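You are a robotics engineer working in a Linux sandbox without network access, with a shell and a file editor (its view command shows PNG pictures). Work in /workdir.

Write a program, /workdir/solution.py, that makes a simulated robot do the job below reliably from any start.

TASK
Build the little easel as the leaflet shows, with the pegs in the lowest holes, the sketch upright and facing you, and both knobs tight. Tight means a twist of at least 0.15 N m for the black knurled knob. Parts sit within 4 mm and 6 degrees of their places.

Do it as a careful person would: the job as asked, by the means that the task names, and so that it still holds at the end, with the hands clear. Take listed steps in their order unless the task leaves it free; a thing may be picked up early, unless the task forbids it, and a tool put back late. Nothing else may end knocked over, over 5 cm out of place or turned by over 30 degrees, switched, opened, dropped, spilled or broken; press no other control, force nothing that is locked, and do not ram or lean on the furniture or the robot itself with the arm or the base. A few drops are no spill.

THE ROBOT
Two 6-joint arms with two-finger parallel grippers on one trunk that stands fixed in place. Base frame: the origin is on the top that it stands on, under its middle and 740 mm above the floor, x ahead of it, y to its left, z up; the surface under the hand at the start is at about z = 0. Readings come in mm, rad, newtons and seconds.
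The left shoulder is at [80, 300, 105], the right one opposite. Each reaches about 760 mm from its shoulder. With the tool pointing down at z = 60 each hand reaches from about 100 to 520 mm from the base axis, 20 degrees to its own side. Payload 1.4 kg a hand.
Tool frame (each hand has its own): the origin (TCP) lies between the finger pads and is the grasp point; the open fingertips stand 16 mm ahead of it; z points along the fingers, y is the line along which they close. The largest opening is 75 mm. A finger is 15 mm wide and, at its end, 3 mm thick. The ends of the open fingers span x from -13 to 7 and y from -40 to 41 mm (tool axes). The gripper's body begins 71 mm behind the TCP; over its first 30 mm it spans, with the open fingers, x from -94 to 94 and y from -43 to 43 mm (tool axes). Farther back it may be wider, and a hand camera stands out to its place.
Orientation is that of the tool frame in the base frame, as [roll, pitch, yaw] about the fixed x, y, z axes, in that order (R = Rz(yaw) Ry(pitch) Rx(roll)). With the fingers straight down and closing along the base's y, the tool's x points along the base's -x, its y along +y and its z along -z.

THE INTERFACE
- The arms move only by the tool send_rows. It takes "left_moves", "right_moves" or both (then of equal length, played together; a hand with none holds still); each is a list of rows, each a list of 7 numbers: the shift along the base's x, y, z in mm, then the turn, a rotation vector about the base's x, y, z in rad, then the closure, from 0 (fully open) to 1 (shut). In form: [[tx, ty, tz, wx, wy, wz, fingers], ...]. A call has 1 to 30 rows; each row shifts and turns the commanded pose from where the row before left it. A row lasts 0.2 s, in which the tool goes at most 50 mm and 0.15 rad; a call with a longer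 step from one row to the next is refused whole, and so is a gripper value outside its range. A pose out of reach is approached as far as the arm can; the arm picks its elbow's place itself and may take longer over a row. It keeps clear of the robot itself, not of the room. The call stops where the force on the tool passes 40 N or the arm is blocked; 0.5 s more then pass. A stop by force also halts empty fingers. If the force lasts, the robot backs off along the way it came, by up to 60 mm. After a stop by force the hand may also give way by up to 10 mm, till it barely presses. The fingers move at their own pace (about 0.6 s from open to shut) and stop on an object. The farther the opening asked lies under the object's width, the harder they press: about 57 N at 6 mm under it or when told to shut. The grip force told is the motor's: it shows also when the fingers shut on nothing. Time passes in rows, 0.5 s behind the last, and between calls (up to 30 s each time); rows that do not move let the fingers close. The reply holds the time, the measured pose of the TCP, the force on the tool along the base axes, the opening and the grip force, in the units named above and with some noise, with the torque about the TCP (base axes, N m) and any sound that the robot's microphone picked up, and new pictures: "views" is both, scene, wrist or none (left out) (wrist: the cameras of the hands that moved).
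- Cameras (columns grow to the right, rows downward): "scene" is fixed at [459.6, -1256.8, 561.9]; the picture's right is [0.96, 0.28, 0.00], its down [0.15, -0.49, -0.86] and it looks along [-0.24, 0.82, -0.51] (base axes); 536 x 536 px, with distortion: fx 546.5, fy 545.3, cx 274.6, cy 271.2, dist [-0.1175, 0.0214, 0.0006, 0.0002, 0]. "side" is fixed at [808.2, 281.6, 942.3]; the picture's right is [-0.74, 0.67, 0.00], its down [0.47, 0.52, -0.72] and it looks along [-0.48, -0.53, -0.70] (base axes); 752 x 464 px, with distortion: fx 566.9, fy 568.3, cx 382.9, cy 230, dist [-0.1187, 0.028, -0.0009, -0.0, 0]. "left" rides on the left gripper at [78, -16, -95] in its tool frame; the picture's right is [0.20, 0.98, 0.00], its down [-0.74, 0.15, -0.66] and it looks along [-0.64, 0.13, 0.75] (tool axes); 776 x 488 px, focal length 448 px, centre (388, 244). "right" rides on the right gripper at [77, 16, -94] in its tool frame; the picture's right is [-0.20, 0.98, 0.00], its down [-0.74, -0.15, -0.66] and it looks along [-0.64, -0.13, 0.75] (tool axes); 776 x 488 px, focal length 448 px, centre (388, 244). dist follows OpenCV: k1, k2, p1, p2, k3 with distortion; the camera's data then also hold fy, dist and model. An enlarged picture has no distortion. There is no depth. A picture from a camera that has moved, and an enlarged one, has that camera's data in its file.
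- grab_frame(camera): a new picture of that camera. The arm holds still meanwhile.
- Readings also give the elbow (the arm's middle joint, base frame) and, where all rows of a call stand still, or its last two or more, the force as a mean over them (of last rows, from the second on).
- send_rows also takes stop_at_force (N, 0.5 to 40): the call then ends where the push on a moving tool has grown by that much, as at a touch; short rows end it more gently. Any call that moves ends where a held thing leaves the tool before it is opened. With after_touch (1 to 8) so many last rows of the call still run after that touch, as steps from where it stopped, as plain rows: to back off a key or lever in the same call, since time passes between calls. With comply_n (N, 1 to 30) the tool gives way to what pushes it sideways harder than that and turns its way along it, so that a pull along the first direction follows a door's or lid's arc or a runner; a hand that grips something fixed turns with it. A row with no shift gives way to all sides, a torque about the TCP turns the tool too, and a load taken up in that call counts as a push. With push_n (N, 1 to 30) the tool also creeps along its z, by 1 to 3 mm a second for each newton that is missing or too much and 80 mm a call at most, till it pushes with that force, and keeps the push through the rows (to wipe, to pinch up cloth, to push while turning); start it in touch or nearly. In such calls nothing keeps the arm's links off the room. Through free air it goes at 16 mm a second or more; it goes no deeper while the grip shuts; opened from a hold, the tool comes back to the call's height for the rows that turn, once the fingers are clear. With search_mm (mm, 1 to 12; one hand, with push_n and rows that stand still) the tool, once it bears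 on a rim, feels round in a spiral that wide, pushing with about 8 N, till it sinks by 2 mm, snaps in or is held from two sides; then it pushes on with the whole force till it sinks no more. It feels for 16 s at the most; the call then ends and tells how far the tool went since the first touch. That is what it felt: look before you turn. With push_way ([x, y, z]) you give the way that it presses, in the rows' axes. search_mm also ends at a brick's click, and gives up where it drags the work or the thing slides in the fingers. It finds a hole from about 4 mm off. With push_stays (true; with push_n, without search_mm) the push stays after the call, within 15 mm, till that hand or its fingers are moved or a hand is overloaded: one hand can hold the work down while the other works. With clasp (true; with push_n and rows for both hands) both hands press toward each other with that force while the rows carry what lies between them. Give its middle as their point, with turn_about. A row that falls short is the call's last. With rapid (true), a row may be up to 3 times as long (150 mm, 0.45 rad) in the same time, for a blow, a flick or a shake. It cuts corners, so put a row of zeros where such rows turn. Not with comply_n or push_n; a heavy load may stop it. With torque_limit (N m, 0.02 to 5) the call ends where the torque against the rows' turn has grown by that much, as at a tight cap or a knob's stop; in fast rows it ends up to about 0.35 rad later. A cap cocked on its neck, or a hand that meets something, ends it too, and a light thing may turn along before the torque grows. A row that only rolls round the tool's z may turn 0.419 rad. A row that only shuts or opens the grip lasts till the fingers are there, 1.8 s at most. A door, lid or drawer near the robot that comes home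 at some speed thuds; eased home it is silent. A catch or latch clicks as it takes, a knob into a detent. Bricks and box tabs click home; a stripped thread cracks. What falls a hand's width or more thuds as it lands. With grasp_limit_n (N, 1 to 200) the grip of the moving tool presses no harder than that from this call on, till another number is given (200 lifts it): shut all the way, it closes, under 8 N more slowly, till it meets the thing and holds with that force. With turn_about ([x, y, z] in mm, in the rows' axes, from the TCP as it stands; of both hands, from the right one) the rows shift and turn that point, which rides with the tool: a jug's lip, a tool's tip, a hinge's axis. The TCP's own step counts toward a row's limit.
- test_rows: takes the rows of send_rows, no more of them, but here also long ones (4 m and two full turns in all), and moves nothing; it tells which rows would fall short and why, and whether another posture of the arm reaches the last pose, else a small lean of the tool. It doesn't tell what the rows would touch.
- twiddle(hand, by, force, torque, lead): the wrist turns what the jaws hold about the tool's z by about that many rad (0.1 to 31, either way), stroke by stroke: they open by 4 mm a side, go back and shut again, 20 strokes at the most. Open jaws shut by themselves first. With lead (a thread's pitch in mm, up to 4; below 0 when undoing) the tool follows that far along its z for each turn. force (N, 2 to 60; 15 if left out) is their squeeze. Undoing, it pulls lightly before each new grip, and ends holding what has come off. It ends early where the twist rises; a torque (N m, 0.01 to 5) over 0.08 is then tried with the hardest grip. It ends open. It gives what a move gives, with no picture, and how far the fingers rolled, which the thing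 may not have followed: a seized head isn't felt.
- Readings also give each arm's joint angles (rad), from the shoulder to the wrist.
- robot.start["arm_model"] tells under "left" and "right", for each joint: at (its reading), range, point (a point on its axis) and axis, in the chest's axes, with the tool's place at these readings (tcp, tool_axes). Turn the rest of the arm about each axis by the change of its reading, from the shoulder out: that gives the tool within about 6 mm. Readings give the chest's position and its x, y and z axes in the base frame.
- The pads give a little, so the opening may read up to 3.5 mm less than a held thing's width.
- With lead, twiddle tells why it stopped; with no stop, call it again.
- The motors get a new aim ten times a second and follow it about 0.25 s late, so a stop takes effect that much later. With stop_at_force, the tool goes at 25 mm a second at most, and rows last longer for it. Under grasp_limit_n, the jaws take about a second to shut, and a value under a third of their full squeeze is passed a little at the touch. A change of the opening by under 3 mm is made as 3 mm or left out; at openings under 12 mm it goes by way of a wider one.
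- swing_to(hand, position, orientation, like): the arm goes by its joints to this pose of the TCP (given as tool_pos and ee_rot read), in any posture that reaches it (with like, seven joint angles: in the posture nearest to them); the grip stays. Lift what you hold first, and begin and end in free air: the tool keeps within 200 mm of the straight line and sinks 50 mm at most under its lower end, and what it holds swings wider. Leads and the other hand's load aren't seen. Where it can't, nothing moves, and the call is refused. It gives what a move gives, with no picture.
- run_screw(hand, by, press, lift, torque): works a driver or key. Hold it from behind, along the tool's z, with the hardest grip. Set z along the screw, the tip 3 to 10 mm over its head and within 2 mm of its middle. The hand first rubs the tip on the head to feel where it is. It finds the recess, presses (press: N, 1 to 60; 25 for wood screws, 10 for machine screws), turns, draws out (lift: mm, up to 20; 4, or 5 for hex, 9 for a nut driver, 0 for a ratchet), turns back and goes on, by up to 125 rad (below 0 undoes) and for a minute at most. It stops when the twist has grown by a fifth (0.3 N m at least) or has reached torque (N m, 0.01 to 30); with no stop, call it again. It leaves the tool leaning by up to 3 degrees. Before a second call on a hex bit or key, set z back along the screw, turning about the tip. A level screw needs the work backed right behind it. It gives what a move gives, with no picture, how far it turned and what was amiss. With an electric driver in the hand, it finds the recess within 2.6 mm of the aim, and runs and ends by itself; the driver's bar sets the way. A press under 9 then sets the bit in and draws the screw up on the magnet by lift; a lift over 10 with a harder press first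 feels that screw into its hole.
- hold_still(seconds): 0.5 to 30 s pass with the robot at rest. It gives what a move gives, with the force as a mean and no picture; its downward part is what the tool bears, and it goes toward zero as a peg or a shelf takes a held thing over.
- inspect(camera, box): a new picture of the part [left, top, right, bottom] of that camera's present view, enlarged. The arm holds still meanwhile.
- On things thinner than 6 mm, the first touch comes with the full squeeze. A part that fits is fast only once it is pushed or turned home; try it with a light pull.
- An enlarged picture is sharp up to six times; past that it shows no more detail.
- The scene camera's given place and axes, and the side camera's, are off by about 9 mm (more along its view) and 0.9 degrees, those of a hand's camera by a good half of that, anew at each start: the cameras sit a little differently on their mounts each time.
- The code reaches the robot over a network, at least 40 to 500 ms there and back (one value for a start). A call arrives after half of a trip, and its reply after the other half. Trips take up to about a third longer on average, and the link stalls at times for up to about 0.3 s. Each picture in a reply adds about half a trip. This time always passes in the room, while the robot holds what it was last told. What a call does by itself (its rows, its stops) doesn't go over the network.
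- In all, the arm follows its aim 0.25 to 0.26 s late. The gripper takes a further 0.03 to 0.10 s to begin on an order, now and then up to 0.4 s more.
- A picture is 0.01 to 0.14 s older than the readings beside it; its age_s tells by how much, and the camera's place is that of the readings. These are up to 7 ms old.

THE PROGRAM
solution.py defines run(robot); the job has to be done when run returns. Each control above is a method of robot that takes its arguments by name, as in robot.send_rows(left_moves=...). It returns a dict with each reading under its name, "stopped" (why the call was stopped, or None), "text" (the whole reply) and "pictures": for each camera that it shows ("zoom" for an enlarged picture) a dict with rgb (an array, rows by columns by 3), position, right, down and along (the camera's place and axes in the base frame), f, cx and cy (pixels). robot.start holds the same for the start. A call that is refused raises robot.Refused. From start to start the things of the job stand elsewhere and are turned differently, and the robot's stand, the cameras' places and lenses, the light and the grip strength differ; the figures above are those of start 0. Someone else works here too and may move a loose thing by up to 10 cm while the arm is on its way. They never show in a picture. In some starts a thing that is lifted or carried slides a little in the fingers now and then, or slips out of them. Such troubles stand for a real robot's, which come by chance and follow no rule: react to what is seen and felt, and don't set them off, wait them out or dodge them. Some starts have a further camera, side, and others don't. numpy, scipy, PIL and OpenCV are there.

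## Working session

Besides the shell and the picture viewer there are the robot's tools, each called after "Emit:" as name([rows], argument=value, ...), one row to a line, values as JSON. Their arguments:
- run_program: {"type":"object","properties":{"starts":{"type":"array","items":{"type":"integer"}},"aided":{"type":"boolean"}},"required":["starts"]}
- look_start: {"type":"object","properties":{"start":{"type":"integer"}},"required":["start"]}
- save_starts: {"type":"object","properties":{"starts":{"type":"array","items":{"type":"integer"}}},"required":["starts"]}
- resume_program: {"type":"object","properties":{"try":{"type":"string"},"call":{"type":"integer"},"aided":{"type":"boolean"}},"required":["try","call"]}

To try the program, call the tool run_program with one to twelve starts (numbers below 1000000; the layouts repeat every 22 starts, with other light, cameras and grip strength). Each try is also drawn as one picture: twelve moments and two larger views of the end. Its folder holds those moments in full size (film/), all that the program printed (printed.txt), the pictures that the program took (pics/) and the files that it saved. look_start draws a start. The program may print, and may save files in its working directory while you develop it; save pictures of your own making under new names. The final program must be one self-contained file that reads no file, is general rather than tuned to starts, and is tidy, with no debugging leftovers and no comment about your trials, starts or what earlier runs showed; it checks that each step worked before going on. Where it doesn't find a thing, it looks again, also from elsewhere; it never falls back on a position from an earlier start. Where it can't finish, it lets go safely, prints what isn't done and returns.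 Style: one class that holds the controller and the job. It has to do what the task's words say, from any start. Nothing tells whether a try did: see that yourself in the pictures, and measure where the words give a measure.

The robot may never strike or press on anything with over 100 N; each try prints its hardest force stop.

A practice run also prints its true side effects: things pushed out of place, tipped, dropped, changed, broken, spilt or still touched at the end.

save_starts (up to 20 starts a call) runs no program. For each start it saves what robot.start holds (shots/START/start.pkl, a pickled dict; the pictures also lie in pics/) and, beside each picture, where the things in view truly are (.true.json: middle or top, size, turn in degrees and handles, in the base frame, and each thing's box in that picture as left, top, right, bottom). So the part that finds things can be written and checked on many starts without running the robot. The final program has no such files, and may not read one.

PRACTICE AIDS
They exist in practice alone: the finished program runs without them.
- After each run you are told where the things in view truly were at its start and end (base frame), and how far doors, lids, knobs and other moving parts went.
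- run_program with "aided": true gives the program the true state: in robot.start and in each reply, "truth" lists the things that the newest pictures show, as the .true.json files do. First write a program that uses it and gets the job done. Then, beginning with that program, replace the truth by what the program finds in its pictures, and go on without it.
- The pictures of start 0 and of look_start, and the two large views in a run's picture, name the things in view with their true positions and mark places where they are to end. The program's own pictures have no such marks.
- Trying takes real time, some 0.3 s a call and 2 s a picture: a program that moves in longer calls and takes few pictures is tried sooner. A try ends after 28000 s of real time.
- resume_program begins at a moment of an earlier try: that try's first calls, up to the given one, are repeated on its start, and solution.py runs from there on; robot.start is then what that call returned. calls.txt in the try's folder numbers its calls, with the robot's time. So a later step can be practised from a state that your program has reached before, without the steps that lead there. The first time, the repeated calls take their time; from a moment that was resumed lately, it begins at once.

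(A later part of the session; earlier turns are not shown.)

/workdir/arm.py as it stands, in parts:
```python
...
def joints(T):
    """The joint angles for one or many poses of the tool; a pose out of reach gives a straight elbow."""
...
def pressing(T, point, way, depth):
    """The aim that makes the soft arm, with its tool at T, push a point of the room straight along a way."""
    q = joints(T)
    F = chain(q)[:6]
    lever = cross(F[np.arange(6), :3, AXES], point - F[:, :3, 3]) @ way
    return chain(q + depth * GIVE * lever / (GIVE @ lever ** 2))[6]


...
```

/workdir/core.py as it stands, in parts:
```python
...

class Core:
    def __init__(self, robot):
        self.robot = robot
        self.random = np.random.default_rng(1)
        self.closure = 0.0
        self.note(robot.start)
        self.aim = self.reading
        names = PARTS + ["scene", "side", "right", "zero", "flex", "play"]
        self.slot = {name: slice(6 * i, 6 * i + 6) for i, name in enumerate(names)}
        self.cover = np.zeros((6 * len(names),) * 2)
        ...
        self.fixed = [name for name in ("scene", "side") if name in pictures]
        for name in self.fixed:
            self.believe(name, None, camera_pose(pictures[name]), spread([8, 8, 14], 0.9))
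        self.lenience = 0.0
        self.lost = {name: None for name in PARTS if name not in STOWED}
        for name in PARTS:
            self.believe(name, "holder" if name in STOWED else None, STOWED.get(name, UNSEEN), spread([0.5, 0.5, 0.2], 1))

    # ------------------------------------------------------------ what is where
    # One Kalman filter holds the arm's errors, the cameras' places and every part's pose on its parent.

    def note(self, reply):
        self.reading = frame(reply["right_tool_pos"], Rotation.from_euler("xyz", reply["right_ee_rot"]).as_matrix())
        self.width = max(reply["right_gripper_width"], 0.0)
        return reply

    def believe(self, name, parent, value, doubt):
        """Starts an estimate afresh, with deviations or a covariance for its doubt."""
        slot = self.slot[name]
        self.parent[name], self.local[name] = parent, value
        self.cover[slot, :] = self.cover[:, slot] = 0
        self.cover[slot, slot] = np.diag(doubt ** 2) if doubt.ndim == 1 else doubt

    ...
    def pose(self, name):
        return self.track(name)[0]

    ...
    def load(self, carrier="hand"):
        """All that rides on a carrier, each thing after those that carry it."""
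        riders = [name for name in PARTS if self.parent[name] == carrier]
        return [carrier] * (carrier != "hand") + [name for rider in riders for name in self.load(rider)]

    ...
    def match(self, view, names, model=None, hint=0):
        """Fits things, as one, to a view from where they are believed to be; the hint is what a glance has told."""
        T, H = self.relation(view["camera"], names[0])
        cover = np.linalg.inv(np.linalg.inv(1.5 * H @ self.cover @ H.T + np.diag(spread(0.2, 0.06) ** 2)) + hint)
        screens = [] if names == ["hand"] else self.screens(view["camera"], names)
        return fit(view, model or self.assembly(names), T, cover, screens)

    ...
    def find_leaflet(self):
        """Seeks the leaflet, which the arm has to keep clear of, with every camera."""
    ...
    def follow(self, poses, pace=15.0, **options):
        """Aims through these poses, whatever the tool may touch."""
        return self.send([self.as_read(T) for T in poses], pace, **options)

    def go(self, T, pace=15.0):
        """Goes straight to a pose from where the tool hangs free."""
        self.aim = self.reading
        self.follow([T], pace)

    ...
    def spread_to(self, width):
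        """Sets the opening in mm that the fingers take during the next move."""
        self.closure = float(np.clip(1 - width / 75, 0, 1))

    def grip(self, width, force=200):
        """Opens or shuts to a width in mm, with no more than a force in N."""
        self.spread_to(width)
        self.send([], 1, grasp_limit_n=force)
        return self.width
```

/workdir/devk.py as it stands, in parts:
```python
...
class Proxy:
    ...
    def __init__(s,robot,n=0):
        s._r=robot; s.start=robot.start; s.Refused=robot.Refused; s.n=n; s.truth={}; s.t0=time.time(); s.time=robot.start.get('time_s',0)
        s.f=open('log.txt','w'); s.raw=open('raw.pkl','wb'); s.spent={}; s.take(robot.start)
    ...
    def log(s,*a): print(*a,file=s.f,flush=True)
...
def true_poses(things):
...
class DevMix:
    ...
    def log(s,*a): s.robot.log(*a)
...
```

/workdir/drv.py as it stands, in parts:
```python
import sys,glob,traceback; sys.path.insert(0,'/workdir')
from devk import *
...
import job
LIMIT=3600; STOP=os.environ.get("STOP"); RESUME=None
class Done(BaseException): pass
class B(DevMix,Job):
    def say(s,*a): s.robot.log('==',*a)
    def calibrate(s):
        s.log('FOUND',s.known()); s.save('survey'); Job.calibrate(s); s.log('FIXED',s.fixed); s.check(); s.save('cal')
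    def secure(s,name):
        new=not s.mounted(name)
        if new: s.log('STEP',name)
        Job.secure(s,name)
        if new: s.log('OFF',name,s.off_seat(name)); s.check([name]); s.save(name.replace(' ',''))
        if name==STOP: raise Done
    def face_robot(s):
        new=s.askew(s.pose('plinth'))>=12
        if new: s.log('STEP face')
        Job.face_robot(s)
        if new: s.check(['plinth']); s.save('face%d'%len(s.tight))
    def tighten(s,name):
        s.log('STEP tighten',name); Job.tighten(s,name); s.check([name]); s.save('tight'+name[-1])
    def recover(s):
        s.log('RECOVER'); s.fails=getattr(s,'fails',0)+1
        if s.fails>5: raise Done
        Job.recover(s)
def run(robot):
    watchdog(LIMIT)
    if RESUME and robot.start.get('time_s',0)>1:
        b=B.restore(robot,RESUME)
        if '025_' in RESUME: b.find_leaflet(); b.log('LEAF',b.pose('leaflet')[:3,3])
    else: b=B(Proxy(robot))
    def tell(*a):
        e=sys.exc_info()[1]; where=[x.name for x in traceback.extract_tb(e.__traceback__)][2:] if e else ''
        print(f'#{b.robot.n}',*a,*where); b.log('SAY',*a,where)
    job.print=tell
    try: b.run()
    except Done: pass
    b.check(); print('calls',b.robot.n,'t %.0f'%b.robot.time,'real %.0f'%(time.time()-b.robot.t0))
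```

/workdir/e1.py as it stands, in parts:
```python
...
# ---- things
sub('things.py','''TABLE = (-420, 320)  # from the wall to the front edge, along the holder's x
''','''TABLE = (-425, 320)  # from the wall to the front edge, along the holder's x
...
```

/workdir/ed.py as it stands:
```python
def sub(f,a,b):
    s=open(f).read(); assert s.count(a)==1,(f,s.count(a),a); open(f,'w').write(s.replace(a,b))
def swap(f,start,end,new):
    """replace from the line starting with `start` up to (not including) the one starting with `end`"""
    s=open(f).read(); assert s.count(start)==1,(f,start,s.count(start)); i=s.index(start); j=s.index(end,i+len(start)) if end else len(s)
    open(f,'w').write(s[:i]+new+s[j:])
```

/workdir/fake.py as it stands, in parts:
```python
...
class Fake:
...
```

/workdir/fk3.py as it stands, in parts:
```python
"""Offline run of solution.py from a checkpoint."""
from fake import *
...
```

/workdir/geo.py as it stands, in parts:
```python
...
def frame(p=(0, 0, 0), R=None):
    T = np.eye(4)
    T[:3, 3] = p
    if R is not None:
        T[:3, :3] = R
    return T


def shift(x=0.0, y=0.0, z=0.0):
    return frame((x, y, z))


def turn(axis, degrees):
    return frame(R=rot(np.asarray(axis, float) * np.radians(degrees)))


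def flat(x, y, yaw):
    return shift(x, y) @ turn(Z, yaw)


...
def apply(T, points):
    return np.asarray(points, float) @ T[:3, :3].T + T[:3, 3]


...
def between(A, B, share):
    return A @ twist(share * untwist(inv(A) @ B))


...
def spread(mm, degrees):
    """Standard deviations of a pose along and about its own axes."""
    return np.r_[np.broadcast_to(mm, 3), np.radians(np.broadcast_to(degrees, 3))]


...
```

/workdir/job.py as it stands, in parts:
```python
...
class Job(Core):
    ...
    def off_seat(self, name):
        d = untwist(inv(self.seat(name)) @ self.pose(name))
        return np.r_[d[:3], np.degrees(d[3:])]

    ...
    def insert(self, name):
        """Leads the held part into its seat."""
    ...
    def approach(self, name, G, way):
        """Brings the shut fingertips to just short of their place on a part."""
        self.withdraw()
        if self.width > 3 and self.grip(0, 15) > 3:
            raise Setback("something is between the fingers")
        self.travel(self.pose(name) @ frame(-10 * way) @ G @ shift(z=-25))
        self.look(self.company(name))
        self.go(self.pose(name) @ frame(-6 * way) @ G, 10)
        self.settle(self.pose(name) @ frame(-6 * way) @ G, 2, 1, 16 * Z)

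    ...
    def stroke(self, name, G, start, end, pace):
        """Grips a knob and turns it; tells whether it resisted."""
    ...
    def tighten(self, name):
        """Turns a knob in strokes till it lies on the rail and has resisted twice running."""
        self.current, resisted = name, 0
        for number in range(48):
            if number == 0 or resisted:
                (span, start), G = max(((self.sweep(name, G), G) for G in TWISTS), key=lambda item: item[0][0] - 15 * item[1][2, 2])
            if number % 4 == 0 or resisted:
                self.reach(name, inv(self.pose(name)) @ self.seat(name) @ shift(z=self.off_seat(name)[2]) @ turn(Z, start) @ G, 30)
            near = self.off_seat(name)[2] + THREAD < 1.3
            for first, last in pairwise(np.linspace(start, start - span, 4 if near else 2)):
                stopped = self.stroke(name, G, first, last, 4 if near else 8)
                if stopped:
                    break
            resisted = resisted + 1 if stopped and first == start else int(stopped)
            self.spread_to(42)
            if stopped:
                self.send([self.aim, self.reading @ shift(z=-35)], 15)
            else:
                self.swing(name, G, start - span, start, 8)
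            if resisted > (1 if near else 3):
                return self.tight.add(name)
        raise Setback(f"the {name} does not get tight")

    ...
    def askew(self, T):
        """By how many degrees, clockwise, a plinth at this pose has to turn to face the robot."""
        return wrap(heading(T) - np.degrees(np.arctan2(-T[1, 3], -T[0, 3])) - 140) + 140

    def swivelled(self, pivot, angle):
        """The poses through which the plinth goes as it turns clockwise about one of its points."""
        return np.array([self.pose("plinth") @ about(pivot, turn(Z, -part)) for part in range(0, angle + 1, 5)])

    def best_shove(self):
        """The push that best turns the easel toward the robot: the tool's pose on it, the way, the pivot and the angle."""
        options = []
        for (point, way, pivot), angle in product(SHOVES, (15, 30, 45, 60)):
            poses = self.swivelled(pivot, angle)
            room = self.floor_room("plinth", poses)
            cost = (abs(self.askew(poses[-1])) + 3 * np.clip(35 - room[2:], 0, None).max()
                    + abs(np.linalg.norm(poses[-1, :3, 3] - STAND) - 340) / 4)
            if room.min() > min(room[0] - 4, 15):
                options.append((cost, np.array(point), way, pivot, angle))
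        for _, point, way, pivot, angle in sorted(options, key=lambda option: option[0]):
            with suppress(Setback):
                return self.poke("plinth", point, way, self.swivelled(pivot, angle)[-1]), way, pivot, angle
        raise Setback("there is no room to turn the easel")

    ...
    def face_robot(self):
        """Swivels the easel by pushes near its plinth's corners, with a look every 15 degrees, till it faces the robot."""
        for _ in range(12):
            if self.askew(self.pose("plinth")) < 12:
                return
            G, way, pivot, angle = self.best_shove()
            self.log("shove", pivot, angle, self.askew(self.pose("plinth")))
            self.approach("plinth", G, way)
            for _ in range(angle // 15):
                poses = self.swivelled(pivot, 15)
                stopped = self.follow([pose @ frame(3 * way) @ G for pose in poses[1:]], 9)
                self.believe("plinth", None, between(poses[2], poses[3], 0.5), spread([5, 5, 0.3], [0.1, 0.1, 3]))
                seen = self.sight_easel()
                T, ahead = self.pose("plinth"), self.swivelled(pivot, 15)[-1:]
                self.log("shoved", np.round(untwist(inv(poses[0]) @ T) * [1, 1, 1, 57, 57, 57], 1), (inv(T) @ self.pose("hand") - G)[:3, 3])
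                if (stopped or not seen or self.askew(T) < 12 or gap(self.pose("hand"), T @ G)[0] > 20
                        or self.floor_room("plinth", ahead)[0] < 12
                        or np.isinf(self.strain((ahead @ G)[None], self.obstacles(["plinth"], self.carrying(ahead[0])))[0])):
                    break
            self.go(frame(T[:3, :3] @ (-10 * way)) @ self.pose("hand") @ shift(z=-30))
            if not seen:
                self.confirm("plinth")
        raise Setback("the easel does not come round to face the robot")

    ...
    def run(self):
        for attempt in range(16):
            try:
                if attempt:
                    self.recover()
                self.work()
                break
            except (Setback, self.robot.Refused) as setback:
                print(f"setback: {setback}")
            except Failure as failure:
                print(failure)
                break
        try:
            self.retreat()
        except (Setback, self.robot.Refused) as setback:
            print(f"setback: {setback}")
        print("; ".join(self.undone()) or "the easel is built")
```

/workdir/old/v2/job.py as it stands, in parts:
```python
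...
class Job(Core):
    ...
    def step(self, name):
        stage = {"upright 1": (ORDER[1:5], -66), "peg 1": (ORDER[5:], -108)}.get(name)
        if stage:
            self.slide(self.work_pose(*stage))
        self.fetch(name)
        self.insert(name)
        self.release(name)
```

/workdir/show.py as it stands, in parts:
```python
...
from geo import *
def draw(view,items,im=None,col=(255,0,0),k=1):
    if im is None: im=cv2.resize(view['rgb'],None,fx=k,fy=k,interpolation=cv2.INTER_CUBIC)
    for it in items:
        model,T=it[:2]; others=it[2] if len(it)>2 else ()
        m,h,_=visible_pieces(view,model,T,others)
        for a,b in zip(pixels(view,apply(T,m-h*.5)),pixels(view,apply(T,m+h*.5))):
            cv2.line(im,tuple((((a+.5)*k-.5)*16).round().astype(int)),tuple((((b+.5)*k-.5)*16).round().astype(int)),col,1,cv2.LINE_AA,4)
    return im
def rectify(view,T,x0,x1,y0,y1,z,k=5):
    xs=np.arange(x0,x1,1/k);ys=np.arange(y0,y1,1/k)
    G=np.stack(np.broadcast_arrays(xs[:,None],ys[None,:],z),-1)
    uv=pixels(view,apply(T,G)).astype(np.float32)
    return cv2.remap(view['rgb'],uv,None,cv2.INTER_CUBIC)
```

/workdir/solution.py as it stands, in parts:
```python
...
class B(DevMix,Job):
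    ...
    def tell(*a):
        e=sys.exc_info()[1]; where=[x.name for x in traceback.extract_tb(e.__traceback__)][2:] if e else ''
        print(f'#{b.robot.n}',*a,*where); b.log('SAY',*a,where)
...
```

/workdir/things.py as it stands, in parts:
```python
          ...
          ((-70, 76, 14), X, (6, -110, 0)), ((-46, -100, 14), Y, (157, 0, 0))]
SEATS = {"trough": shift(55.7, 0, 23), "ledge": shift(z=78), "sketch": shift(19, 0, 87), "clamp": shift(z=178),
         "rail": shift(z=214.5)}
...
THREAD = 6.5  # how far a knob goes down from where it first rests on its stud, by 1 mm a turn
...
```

```bash
cd /workdir && cat > /tmp/e.py <<'EOF'
import sys; sys.path.insert(0,'/workdir')
from ed import sub, swap
sub('job.py','self.grip(0, 15) > 3','self.grip(0) > 3')
sub('job.py','+ THREAD < 1.3\n','+ THREAD < 1\n')
sub('job.py','4 if near else 2)):\n                stopped = self.stroke(name, G, first, last, 4 if near else 8)','3 if near else 2)):\n                stopped = self.stroke(name, G, first, last, 5 if near else 8)')
sub('job.py','''the tool's pose on it, the way, the pivot and the angle."""''','''the tool's pose on it, point, way, pivot and angle."""''')
sub('job.py','self.swivelled(pivot, angle)[-1]), way, pivot, angle','self.swivelled(pivot, angle)[-1]), point, way, pivot, angle')
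sub('job.py','G, way, pivot, angle = self.best_shove()','G, point, way, pivot, angle = self.best_shove()')
sub('job.py','self.follow([pose @ frame(3 * way) @ G for pose in poses[1:]], 9)','self.follow([pressing(T @ G, apply(T, point), T[:3, :3] @ way, 7) for T in poses[1:]], 9)')
sub('job.py','between(poses[2], poses[3], 0.5), spread([5, 5, 0.3], [0.1, 0.1, 3])','between(poses[2], poses[3], 0.5), spread([6, 6, 0.3], [0.1, 0.1, 3])')
sub('job.py','''            if self.askew(self.pose("plinth")) < 12:''','''            if self.askew(self.pose("plinth")) < ASKEW:''')
sub('job.py','self.askew(T) < 12 or','self.askew(T) < ASKEW or')
sub('job.py','cost = (abs(self.askew(poses[-1])) + 3','cost = (abs(self.askew(poses[-1]) - 5) + 3')
sub('things.py','SEATS = {"trough"','ASKEW = 18  # how far in degrees the easel may look past the robot\nSEATS = {"trough"')
sub('drv.py',"))>=12","))>=ASKEW")
sub('job.py','''            except (Setback, self.robot.Refused) as setback:
                print(f"setback: {setback}")
            except Failure''','''            except (Setback, ValueError, self.robot.Refused) as setback:
                print(f"setback: {setback}")
            except Failure''')
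sub('devk.py',"s.truth={};","s.last_truth=[];")
sub('drv.py','LIMIT=3600','LIMIT=5400')
sub('drv.py',"""
        if '025_' in RESUME: b.find_leaflet(); b.log('LEAF',b.pose('leaflet')[:3,3])""","")
EOF
python3 /tmp/e.py; cat > build.py <<'EOF'
"""python3 build.py [dev [RESUME]] -> solution.py"""
import re,sys
dev='dev' in sys.argv
def body(f): return ''.join(l for l in open(f) if not re.match(r'(from|import) ',l)).strip('\n')
geo,arm,things,core,job=map(body,('geo.py','arm.py','things.py','core.py','job.py'))
head='''"""Builds the little easel with the right arm, by sight.

Every part is found by fitting its edges to the pictures, and one Kalman filter keeps the parts, the cameras and the
arm's own errors in step. The parts go on in the leaflet's order, each led in corner first and checked once it is let
go. Then the knobs are turned till they resist, and the easel is swivelled to face the robot.
"""
from collections import namedtuple
from contextlib import suppress
from itertools import pairwise, product

import cv2
import numpy as np
from scipy.spatial import ConvexHull
from scipy.spatial.transform import Rotation
'''
m=re.match(r'class Job\(Core\):\n    def __init__\(self, robot\):\n        super\(\).__init__\(robot\)\n(.*?\n)\n',job,re.S)
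mark='\n    # ------------------------------------------------------------ what is where'
core=core.replace('class Core:\n','class EaselBuilder:\n    """Sees, plans and moves; run() does the whole job."""\n\n').replace(mark,m.group(1)+mark)
text=head+'\n'+geo+'\n\n\n'+arm+'\n\n\n'+things+'\n\n\n# ---------------------------------------------------------------- the controller and the job\n\n'+core+'\n\n'+job[m.end():]+'\n'
if dev:
    show=open('show.py').read(); show=show[show.index('def draw'):show.index('def rectify')]
    drv=body('drv.py').replace('DevMix,Job','DevMix,EaselBuilder').replace('Job.','EaselBuilder.').replace('job.print=tell',"globals()['print']=tell").replace("print(f'#{b.robot.n}'","builtins.print(f'#{b.robot.n}'")
    if len(sys.argv)>2: drv=drv.replace('RESUME=None',f'RESUME={sys.argv[2]!r}')
    text+='\nimport sys,os,pickle,signal,time,copy,traceback,builtins\n'+show+body('devk.py')+'\n'+drv+'\n'
else:
    text=''.join(l for l in text.splitlines(True) if not re.match(r'\s*self\.(log|trace)\(',l))
    text+='\n\ndef run(robot):\n    EaselBuilder(robot).run()\n'
open('solution.py','w').write(text); compile(text,'solution.py','exec'); print(len(text.splitlines()),'lines')
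EOF
python3 build.py && python3 -c "import solution" && python3 build.py dev && python3 -c "import solution" && export OMP_NUM_THREADS=1 && timeout 400 ./fkall.sh 4 7 8 9; grep -n "SAY" /tmp/fk/4/log.txt | head
```

```text
2039 lines
2180 lines
start 7 rows 3937 pics 278 cpu 56
start 9 rows 3994 pics 279 cpu 51
#8 setback: no grasp on the trough suits secure secure mount_part fetch plan
#18 setback: no grasp on the trough suits secure secure mount_part fetch plan
#28 setback: no grasp on the trough suits secure secure mount_part fetch plan
#38 setback: no grasp on the trough suits secure secure mount_part fetch plan
#48 setback: no grasp on the trough suits secure secure mount_part fetch plan
#58 setback: no grasp on the trough suits secure secure mount_part fetch plan
start 4 rows 123 pics 35 cpu 5
start 8 rows 4150 pics 278 cpu 59
14:SAY setback: no grasp on the trough suits ['secure', 'secure', 'mount_part', 'fetch', 'plan']
27:SAY setback: no grasp on the trough suits ['secure', 'secure', 'mount_part', 'fetch', 'plan']
40:SAY setback: no grasp on the trough suits ['secure', 'secure', 'mount_part', 'fetch', 'plan']
53:SAY setback: no grasp on the trough suits ['secure', 'secure', 'mount_part', 'fetch', 'plan']
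66:SAY setback: no grasp on the trough suits ['secure', 'secure', 'mount_part', 'fetch', 'plan']
79:SAY setback: no grasp on the trough suits ['secure', 'secure', 'mount_part', 'fetch', 'plan']
```

```bash
cd /workdir && export OMP_NUM_THREADS=1 && cat > /tmp/t.py <<'EOF'
import sys; sys.path.insert(0,'/workdir')
from devk import *
TRUTH=pickle.load(open('/workdir/truth.pkl','rb'))
for t in TRUTH[4]:
    c=np.array(t['centre']); d=c[:2]-STAND[:2]; e=c[:2]-[60,300]
    print(t['name'],c,'yaw',t['yaw']-90,'r %.0f pan %.0f'%(np.hypot(*d),np.degrees(np.arctan2(d[1],d[0]))),'left r %.0f'%np.hypot(*e))
for k in range(22):
    print(k,[ (t['name'].split()[-1][:4],int(np.hypot(*(np.array(t['centre'])[:2]-STAND[:2])))) for t in TRUTH[k] if np.hypot(*(np.array(t['centre'])[:2]-STAND[:2]))>440])
for z in (10,):
    for lean in (0,10,20,30,40,50,60):
        r=max(r for r in range(300,800,5) if (lambda q:np.degrees(np.minimum(q-LIMITS[0],LIMITS[1]-q)).min()>3)(joints(shift(60+r,-300,z)@turn(Y,180-lean))))
        print(lean,r)
EOF
python3 /tmp/t.py
```

```text
easel plinth [349. -46.  14.] yaw 52.0 r 385 pan 41 left r 451
easel upright [ 432. -216.    9.] yaw 51.0 r 381 pan 13 left r 636
easel brace [201.  66.  31.] yaw 45.0 r 392 pan 69 left r 273
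ledge peg [143. 132.  31.] yaw 45.0 r 440 pan 79 left r 187
easel upright [ 586. -159.    9.] yaw 41.0 r 545 pan 15 left r 698
easel brace [169.  98.  31.] yaw 45.0 r 413 pan 75 left r 230
ledge peg [112. 163.  31.] yaw 45.0 r 466 pan 84 left r 147
dust trough [442.  74.   8.] yaw 55.0 r 535 pan 44 left r 444
easel ledge [ 498. -417.   12.] yaw 33.0 r 453 pan -15 left r 840
cornfield sketch [113.  70.  56.] yaw 45.0 r 374 pan 82 left r 236
dark clamp bar [ 624. -344.   10.] yaw 26.0 r 566 pan -4 left r 856
easel top rail [ 698. -258.    7.] yaw 45.0 r 639 pan 4 left r 848
black knurled knob [318. 157.   8.] yaw 49.0 r 525 pan 61 left r 295
black knurled knob [262. 137.   8.] yaw 85.0 r 481 pan 65 left r 260
easel leaflet [ 295. -582.  133.] yaw 45.0 r 367 pan -50 left r 913
0 [('rail', 498)]
1 [('peg', 451), ('rail', 522), ('knob', 488)]
2 [('peg', 451), ('rail', 483), ('knob', 496)]
3 [('rail', 485), ('knob', 464)]
4 [('upri', 544), ('peg', 465), ('trou', 534), ('ledg', 453), ('bar', 565), ('rail', 639), ('knob', 524), ('knob', 481)]
5 [('peg', 451), ('rail', 465), ('knob', 497)]
6 [('peg', 451), ('rail', 481), ('knob', 482)]
7 [('peg', 451), ('rail', 482), ('knob', 479)]
8 [('bar', 445), ('rail', 503), ('knob', 445)]
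9 [('rail', 480)]
10 [('peg', 451), ('rail', 478), ('knob', 479)]
11 [('rail', 489)]
12 [('rail', 512)]
13 [('rail', 500)]
14 [('peg', 451), ('rail', 503), ('knob', 449)]
15 [('peg', 451), ('rail', 494), ('knob', 518)]
16 []
17 [('rail', 480)]
18 [('rail', 489)]
19 [('rail', 464)]
20 [('rail', 485)]
21 [('bar', 443), ('rail', 486)]
0 465
10 505
20 550
30 595
40 635
50 675
60 710
```

View /workdir/shots/4/pics/000_scene.png

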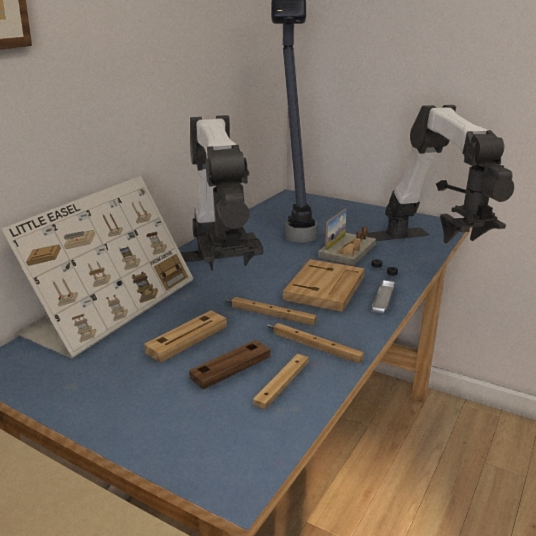

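```bash
cd /workdir && python3 build.py dev && mkdir -p old/v4 && cp geo.py arm.py things.py core.py job.py drv.py devk.py old/v4/ && for k in $(seq 0 39); do [ -f shots/$k/pics/000_side.png ] || echo -n "$k "; done
```

```text
2180 lines
```

Emit:
run_program(starts=[44,46,55,59], aided=false)

```text
start 44: the program crashed; ended at 5 s after 1 calls; force stops 0; side effects: none; picture: runs/028_start44/film.png
truly, at the start (base frame, mm): easel plinth middle [273.0, -285.0, 14.0], turned 92.0 degrees; easel upright middle [326.0, -451.0, 9.0], turned 82.0 degrees; easel brace middle [240.0, -95.0, 31.0], turned 90.0 degrees; ledge peg middle [245.0, -8.0, 31.0], turned 90.0 degrees; easel upright middle [334.0, -513.0, 9.0], turned 88.0 degrees; easel brace middle [240.0, -50.0, 31.0], turned 90.0 degrees; ledge peg middle [245.0, 36.0, 31.0], turned 90.0 degrees; dust trough middle [409.0, -305.0, 8.0], turned 84.0 degrees; easel ledge middle [186.0, -681.0, 12.0], turned 86.0 degrees; cornfield sketch middle [180.0, -30.0, 56.0], turned 90.0 degrees; dark clamp bar middle [284.0, -648.0, 10.0], turned 88.0 degrees; easel top rail middle [376.0, -685.0, 7.0], turned 75.0 degrees; black knurled knob middle [374.0, -96.0, 8.0], turned 114.0 degrees; black knurled knob middle [312.0, -52.0, 8.0], turned 95.0 degrees
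truly, at the end (base frame, mm): easel plinth middle [273.0, -285.0, 14.0], turned 92.0 degrees; easel upright middle [326.0, -451.0, 9.0], turned 82.0 degrees; easel brace middle [240.0, -95.0, 31.0], turned 90.0 degrees; ledge peg middle [245.0, -8.0, 31.0], turned 90.0 degrees; easel upright middle [334.0, -513.0, 9.0], turned 88.0 degrees; easel brace middle [240.0, -50.0, 31.0], turned 90.0 degrees; ledge peg middle [245.0, 36.0, 31.0], turned 90.0 degrees; dust trough middle [409.0, -305.0, 8.0], turned 84.0 degrees; easel ledge middle [186.0, -681.0, 12.0], turned 86.0 degrees; cornfield sketch middle [180.0, -30.0, 56.0], turned 90.0 degrees; dark clamp bar middle [284.0, -648.0, 10.0], turned 88.0 degrees; easel top rail middle [376.0, -685.0, 7.0], turned 75.0 degrees; black knurled knob middle [374.0, -96.0, 8.0], turned 114.0 degrees; black knurled knob middle [312.0, -52.0, 8.0], turned 95.0 degrees
Traceback (most recent call last):
  File "solution.py", line 2178, in run
    try: b.run()
         ~~~~~^^
  File "solution.py", line 2041, in run
    self.work()
    ~~~~~~~~~^^
  File "solution.py", line 1983, in work
    self.locate()
    ~~~~~~~~~~~^^
  File "solution.py", line 1344, in locate
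    self.survey(pan)
    ~~~~~~~~~~~^^^^^
  File "solution.py", line 1265, in survey
    self.travel(chain(q)[6], 35)
    ~~~~~~~~~~~^^^^^^^^^^^^^^^^^
  File "solution.py", line 1210, in travel
    stopped = self.send(poses, 48)
  File "solution.py", line 1193, in send
    reply = self.note(self.robot.send_rows(right_moves=rows[first:first + 30], **options))
                      ~~~~~~~~~~~~~~~~~~~~^^^^^^^^^^^^^^^^^^^^^^^^^^^^^^^^^^^^^^^^^^^^^^^
  File "solution.py", line 2084, in call
    s.log(f'#{s.n} t{s.time:.0f} {h[0]} {len(m)}r',m[:,:3].sum(0).round(1),np.degrees(m[:,3:6].sum(0)).round(1),'c%.2f'%m[-1,6],o or '','->',np.array(r[h+'_tool_pos']),'F',np.array(r[h+'_force']),'T',np.array(r[h+'_ft_torque']),'w',r[h+'_gripper_width'],'g',r[h+'_grasp_force'],r['stopped'] or '')
    ~~~~~^^^^^^^^^^^^^^^^^^^^^^^^^^^^^^^^^^^^^^^^^^^^^^^^^^^^^^^^^^^^^^^^^^^^^^^^^^^^^^^^^^^^^^^^^^^^^^^^^^^^^^^^^^^^^^^^^^^^^^^^^^^^^^^^^^^^^^^^^^^^^^^^^^^^^^^^^^^^^^^^^^^^^^^^^^^^^^^^^^^^^^^^^^^^^^^^^^^^^^^^^^^^^^^^^^^^^^^^^^^^^^^^^^^^^^^^^^^^^^^^^^^^^^^^^^^^^^^^^^^^^^^^^^^^^^^^^^^^^^^^^^^^^^^^
  File "solution.py", line 2074, in log
    def log(s,*a): print(*a,file=s.f,flush=True)
                   ~~~~~^^^^^^^^^^^^^^^^^^^^^^^^
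TypeError: run.<locals>.tell() got an unexpected keyword argument 'file'

start 46: the program crashed; ended at 5 s after 1 calls; force stops 0; side effects: none; picture: runs/028_start46/film.png
truly, at the start (base frame, mm): easel plinth middle [255.0, -225.0, 14.0], turned 66.0 degrees; easel upright middle [362.0, -390.0, 9.0], turned 98.0 degrees; easel brace middle [290.0, -45.0, 31.0], turned 90.0 degrees; ledge peg middle [295.0, 42.0, 31.0], turned 90.0 degrees; easel upright middle [383.0, -450.0, 9.0], turned 90.0 degrees; easel brace middle [290.0, 0.0, 31.0], turned 90.0 degrees; ledge peg middle [295.0, 86.0, 31.0], turned 90.0 degrees; dust trough middle [433.0, -274.0, 8.0], turned 117.0 degrees; easel ledge middle [187.0, -601.0, 12.0], turned 98.0 degrees; cornfield sketch middle [230.0, 20.0, 56.0], turned 90.0 degrees; dark clamp bar middle [290.0, -632.0, 10.0], turned 105.0 degrees; easel top rail middle [420.0, -623.0, 7.0], turned 115.0 degrees; black knurled knob middle [407.0, -125.0, 8.0], turned 112.0 degrees; black knurled knob middle [464.0, -11.0, 8.0], turned 80.0 degrees
truly, at the end (base frame, mm): easel plinth middle [255.0, -225.0, 14.0], turned 66.0 degrees; easel upright middle [362.0, -390.0, 9.0], turned 98.0 degrees; easel brace middle [290.0, -45.0, 31.0], turned 90.0 degrees; ledge peg middle [295.0, 42.0, 31.0], turned 90.0 degrees; easel upright middle [383.0, -450.0, 9.0], turned 90.0 degrees; easel brace middle [290.0, 0.0, 31.0], turned 90.0 degrees; ledge peg middle [295.0, 86.0, 31.0], turned 90.0 degrees; dust trough middle [433.0, -274.0, 8.0], turned 117.0 degrees; easel ledge middle [187.0, -601.0, 12.0], turned 98.0 degrees; cornfield sketch middle [230.0, 20.0, 56.0], turned 90.0 degrees; dark clamp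 bar middle [290.0, -632.0, 10.0], turned 105.0 degrees; easel top rail middle [420.0, -623.0, 7.0], turned 115.0 degrees; black knurled knob middle [407.0, -125.0, 8.0], turned 112.0 degrees; black knurled knob middle [464.0, -11.0, 8.0], turned 80.0 degrees
Traceback (most recent call last):
  File "solution.py", line 2178, in run
    try: b.run()
         ~~~~~^^
  File "solution.py", line 2041, in run
    self.work()
    ~~~~~~~~~^^
  File "solution.py", line 1983, in work
    self.locate()
    ~~~~~~~~~~~^^
  File "solution.py", line 1344, in locate
    self.survey(pan)
    ~~~~~~~~~~~^^^^^
  File "solution.py", line 1265, in survey
    self.travel(chain(q)[6], 35)
    ~~~~~~~~~~~^^^^^^^^^^^^^^^^^
  File "solution.py", line 1210, in travel
    stopped = self.send(poses, 48)
  File "solution.py", line 1193, in send
    reply = self.note(self.robot.send_rows(right_moves=rows[first:first + 30], **options))
                      ~~~~~~~~~~~~~~~~~~~~^^^^^^^^^^^^^^^^^^^^^^^^^^^^^^^^^^^^^^^^^^^^^^^
  File "solution.py", line 2084, in call
    s.log(f'#{s.n} t{s.time:.0f} {h[0]} {len(m)}r',m[:,:3].sum(0).round(1),np.degrees(m[:,3:6].sum(0)).round(1),'c%.2f'%m[-1,6],o or '','->',np.array(r[h+'_tool_pos']),'F',np.array(r[h+'_force']),'T',np.array(r[h+'_ft_torque']),'w',r[h+'_gripper_width'],'g',r[h+'_grasp_force'],r['stopped'] or '')
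    ~~~~~^^^^^^^^^^^^^^^^^^^^^^^^^^^^^^^^^^^^^^^^^^^^^^^^^^^^^^^^^^^^^^^^^^^^^^^^^^^^^^^^^^^^^^^^^^^^^^^^^^^^^^^^^^^^^^^^^^^^^^^^^^^^^^^^^^^^^^^^^^^^^^^^^^^^^^^^^^^^^^^^^^^^^^^^^^^^^^^^^^^^^^^^^^^^^^^^^^^^^^^^^^^^^^^^^^^^^^^^^^^^^^^^^^^^^^^^^^^^^^^^^^^^^^^^^^^^^^^^^^^^^^^^^^^^^^^^^^^^^^^^^^^^^^^^
  File "solution.py", line 2074, in log
    def log(s,*a): print(*a,file=s.f,flush=True)
                   ~~~~~^^^^^^^^^^^^^^^^^^^^^^^^
TypeError: run.<locals>.tell() got an unexpected keyword argument 'file'

start 55: the program crashed; ended at 6 s after 1 calls; force stops 0; side effects: none; picture: runs/028_start55/film.png
truly, at the start (base frame, mm): easel plinth middle [247.0, -290.0, 14.0], turned 69.0 degrees; easel upright middle [236.0, -453.0, 9.0], turned 89.0 degrees; easel brace middle [240.0, -95.0, 31.0], turned 90.0 degrees; ledge peg middle [245.0, -8.0, 31.0], turned 90.0 degrees; easel upright middle [226.0, -515.0, 9.0], turned 99.0 degrees; easel brace middle [240.0, -50.0, 31.0], turned 90.0 degrees; ledge peg middle [245.0, 36.0, 31.0], turned 90.0 degrees; dust trough middle [431.0, -336.0, 8.0], turned 107.0 degrees; easel ledge middle [174.0, -692.0, 12.0], turned 95.0 degrees; cornfield sketch middle [180.0, -30.0, 56.0], turned 90.0 degrees; dark clamp bar middle [269.0, -686.0, 10.0], turned 85.0 degrees; easel top rail middle [351.0, -694.0, 7.0], turned 87.0 degrees; black knurled knob middle [387.0, -78.0, 8.0], turned 100.0 degrees; black knurled knob middle [390.0, -27.0, 8.0], turned 84.0 degrees
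truly, at the end (base frame, mm): easel plinth middle [247.0, -290.0, 14.0], turned 69.0 degrees; easel upright middle [236.0, -453.0, 9.0], turned 89.0 degrees; easel brace middle [240.0, -95.0, 31.0], turned 90.0 degrees; ledge peg middle [245.0, -8.0, 31.0], turned 90.0 degrees; easel upright middle [226.0, -515.0, 9.0], turned 99.0 degrees; easel brace middle [240.0, -50.0, 31.0], turned 90.0 degrees; ledge peg middle [245.0, 36.0, 31.0], turned 90.0 degrees; dust trough middle [431.0, -336.0, 8.0], turned 107.0 degrees; easel ledge middle [174.0, -692.0, 12.0], turned 95.0 degrees; cornfield sketch middle [180.0, -30.0, 56.0], turned 90.0 degrees; dark clamp bar middle [269.0, -686.0, 10.0], turned 85.0 degrees; easel top rail middle [351.0, -694.0, 7.0], turned 87.0 degrees; black knurled knob middle [387.0, -78.0, 8.0], turned 100.0 degrees; black knurled knob middle [390.0, -27.0, 8.0], turned 84.0 degrees
Traceback (most recent call last):
  File "solution.py", line 2178, in run
    try: b.run()
         ~~~~~^^
  File "solution.py", line 2041, in run
    self.work()
    ~~~~~~~~~^^
  File "solution.py", line 1983, in work
    self.locate()
    ~~~~~~~~~~~^^
  File "solution.py", line 1344, in locate
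    self.survey(pan)
    ~~~~~~~~~~~^^^^^
  File "solution.py", line 1265, in survey
    self.travel(chain(q)[6], 35)
    ~~~~~~~~~~~^^^^^^^^^^^^^^^^^
  File "solution.py", line 1210, in travel
    stopped = self.send(poses, 48)
  File "solution.py", line 1193, in send
    reply = self.note(self.robot.send_rows(right_moves=rows[first:first + 30], **options))
                      ~~~~~~~~~~~~~~~~~~~~^^^^^^^^^^^^^^^^^^^^^^^^^^^^^^^^^^^^^^^^^^^^^^^
  File "solution.py", line 2084, in call
    s.log(f'#{s.n} t{s.time:.0f} {h[0]} {len(m)}r',m[:,:3].sum(0).round(1),np.degrees(m[:,3:6].sum(0)).round(1),'c%.2f'%m[-1,6],o or '','->',np.array(r[h+'_tool_pos']),'F',np.array(r[h+'_force']),'T',np.array(r[h+'_ft_torque']),'w',r[h+'_gripper_width'],'g',r[h+'_grasp_force'],r['stopped'] or '')
    ~~~~~^^^^^^^^^^^^^^^^^^^^^^^^^^^^^^^^^^^^^^^^^^^^^^^^^^^^^^^^^^^^^^^^^^^^^^^^^^^^^^^^^^^^^^^^^^^^^^^^^^^^^^^^^^^^^^^^^^^^^^^^^^^^^^^^^^^^^^^^^^^^^^^^^^^^^^^^^^^^^^^^^^^^^^^^^^^^^^^^^^^^^^^^^^^^^^^^^^^^^^^^^^^^^^^^^^^^^^^^^^^^^^^^^^^^^^^^^^^^^^^^^^^^^^^^^^^^^^^^^^^^^^^^^^^^^^^^^^^^^^^^^^^^^^^^
  File "solution.py", line 2074, in log
    def log(s,*a): print(*a,file=s.f,flush=True)
                   ~~~~~^^^^^^^^^^^^^^^^^^^^^^^^
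TypeError: run.<locals>.tell() got an unexpected keyword argument 'file'

start 59: the program crashed; ended at 6 s after 1 calls; force stops 0; side effects: none; picture: runs/028_start59/film.png
truly, at the start (base frame, mm): easel plinth middle [279.0, -232.0, 14.0], turned 97.0 degrees; easel upright middle [346.0, -377.0, 9.0], turned 87.0 degrees; easel brace middle [290.0, -45.0, 31.0], turned 90.0 degrees; ledge peg middle [295.0, 42.0, 31.0], turned 90.0 degrees; easel upright middle [317.0, -455.0, 9.0], turned 94.0 degrees; easel brace middle [290.0, 0.0, 31.0], turned 90.0 degrees; ledge peg middle [295.0, 86.0, 31.0], turned 90.0 degrees; dust trough middle [472.0, -169.0, 8.0], turned 93.0 degrees; easel ledge middle [254.0, -588.0, 12.0], turned 89.0 degrees; cornfield sketch middle [230.0, 20.0, 56.0], turned 90.0 degrees; dark clamp bar middle [335.0, -600.0, 10.0], turned 92.0 degrees; easel top rail middle [439.0, -618.0, 7.0], turned 87.0 degrees; black knurled knob middle [377.0, -75.0, 8.0], turned 64.0 degrees; black knurled knob middle [451.0, 41.0, 8.0], turned 75.0 degrees
truly, at the end (base frame, mm): easel plinth middle [279.0, -232.0, 14.0], turned 97.0 degrees; easel upright middle [346.0, -377.0, 9.0], turned 87.0 degrees; easel brace middle [290.0, -45.0, 31.0], turned 90.0 degrees; ledge peg middle [295.0, 42.0, 31.0], turned 90.0 degrees; easel upright middle [317.0, -455.0, 9.0], turned 94.0 degrees; easel brace middle [290.0, 0.0, 31.0], turned 90.0 degrees; ledge peg middle [295.0, 86.0, 31.0], turned 90.0 degrees; dust trough middle [472.0, -169.0, 8.0], turned 93.0 degrees; easel ledge middle [254.0, -588.0, 12.0], turned 89.0 degrees; cornfield sketch middle [230.0, 20.0, 56.0], turned 90.0 degrees; dark clamp bar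 middle [335.0, -600.0, 10.0], turned 92.0 degrees; easel top rail middle [439.0, -618.0, 7.0], turned 87.0 degrees; black knurled knob middle [377.0, -75.0, 8.0], turned 64.0 degrees; black knurled knob middle [451.0, 41.0, 8.0], turned 75.0 degrees
Traceback (most recent call last):
  File "solution.py", line 2178, in run
    try: b.run()
         ~~~~~^^
  File "solution.py", line 2041, in run
    self.work()
    ~~~~~~~~~^^
  File "solution.py", line 1983, in work
    self.locate()
    ~~~~~~~~~~~^^
  File "solution.py", line 1344, in locate
    self.survey(pan)
    ~~~~~~~~~~~^^^^^
  File "solution.py", line 1265, in survey
    self.travel(chain(q)[6], 35)
    ~~~~~~~~~~~^^^^^^^^^^^^^^^^^
  File "solution.py", line 1210, in travel
    stopped = self.send(poses, 48)
  File "solution.py", line 1193, in send
    reply = self.note(self.robot.send_rows(right_moves=rows[first:first + 30], **options))
                      ~~~~~~~~~~~~~~~~~~~~^^^^^^^^^^^^^^^^^^^^^^^^^^^^^^^^^^^^^^^^^^^^^^^
  File "solution.py", line 2084, in call
    s.log(f'#{s.n} t{s.time:.0f} {h[0]} {len(m)}r',m[:,:3].sum(0).round(1),np.degrees(m[:,3:6].sum(0)).round(1),'c%.2f'%m[-1,6],o or '','->',np.array(r[h+'_tool_pos']),'F',np.array(r[h+'_force']),'T',np.array(r[h+'_ft_torque']),'w',r[h+'_gripper_width'],'g',r[h+'_grasp_force'],r['stopped'] or '')
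    ~~~~~^^^^^^^^^^^^^^^^^^^^^^^^^^^^^^^^^^^^^^^^^^^^^^^^^^^^^^^^^^^^^^^^^^^^^^^^^^^^^^^^^^^^^^^^^^^^^^^^^^^^^^^^^^^^^^^^^^^^^^^^^^^^^^^^^^^^^^^^^^^^^^^^^^^^^^^^^^^^^^^^^^^^^^^^^^^^^^^^^^^^^^^^^^^^^^^^^^^^^^^^^^^^^^^^^^^^^^^^^^^^^^^^^^^^^^^^^^^^^^^^^^^^^^^^^^^^^^^^^^^^^^^^^^^^^^^^^^^^^^^^^^^^^^^^
  File "solution.py", line 2074, in log
    def log(s,*a): print(*a,file=s.f,flush=True)
                   ~~~~~^^^^^^^^^^^^^^^^^^^^^^^^
TypeError: run.<locals>.tell() got an unexpected keyword argument 'file'
```

```bash
cd /workdir && python3 - <<'EOF'
from ed import sub
sub('build.py',""""globals()['print']=tell").replace("print(f'#{b.robot.n}'","builtins.print(f'#{b.robot.n}'")""",""""globals()['tell']=tell")
    text=re.sub(r'(?<![a-z_])print\\(','tell(',text)""")
EOF
python3 build.py dev && cat > t_built.py <<'EOF'
"""Offline run of the built solution.py with perfect seeing and gripping."""
import sys; sys.path.insert(0,'/workdir')
from fake import *
import solution
J=solution.EaselBuilder; TRUTH=pickle.load(open('/workdir/truth.pkl','rb')); k=int(sys.argv[1])
J.study=lambda s,view,names:{n:1 for n in names}; J.orient=lambda s,v:None; J.find_leaflet=lambda s:None; J.sight_easel=lambda s:True
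J.shut=lambda s,name,w:s.grip(w)
def locate(s):
    if s.lost:
        for n,T in true_poses(TRUTH[k%22]).items(): s.believe(n,None,T,spread([3,3,.3],[.1,.1,2]))
        s.lost.clear(); s.lay('leaflet',s.pose('holder')@flat(-240,-625,0),5,2)
J.locate=locate
def stroke(s,name,G,start,end,pace,old=J.stroke):
    s.spread_to(30); s.spread_to=lambda w:None
    try: old(s,name,G,start,end,pace)
    finally: del s.spread_to
    return s.off_seat(name)[2]<-6.4
J.stroke=stroke
os.makedirs('/tmp/fk/b',exist_ok=True); os.chdir('/tmp/fk/b'); f=Fake(k); del f.start['truth']; solution.run(f); print('rows',f.rows)
EOF
export OMP_NUM_THREADS=1; timeout 300 python3 t_built.py 0; grep -c "" /tmp/fk/b/log.txt
```

```text
2180 lines
#699 the easel is built
calls 699 t 0 real 69
rows 4099
900
```

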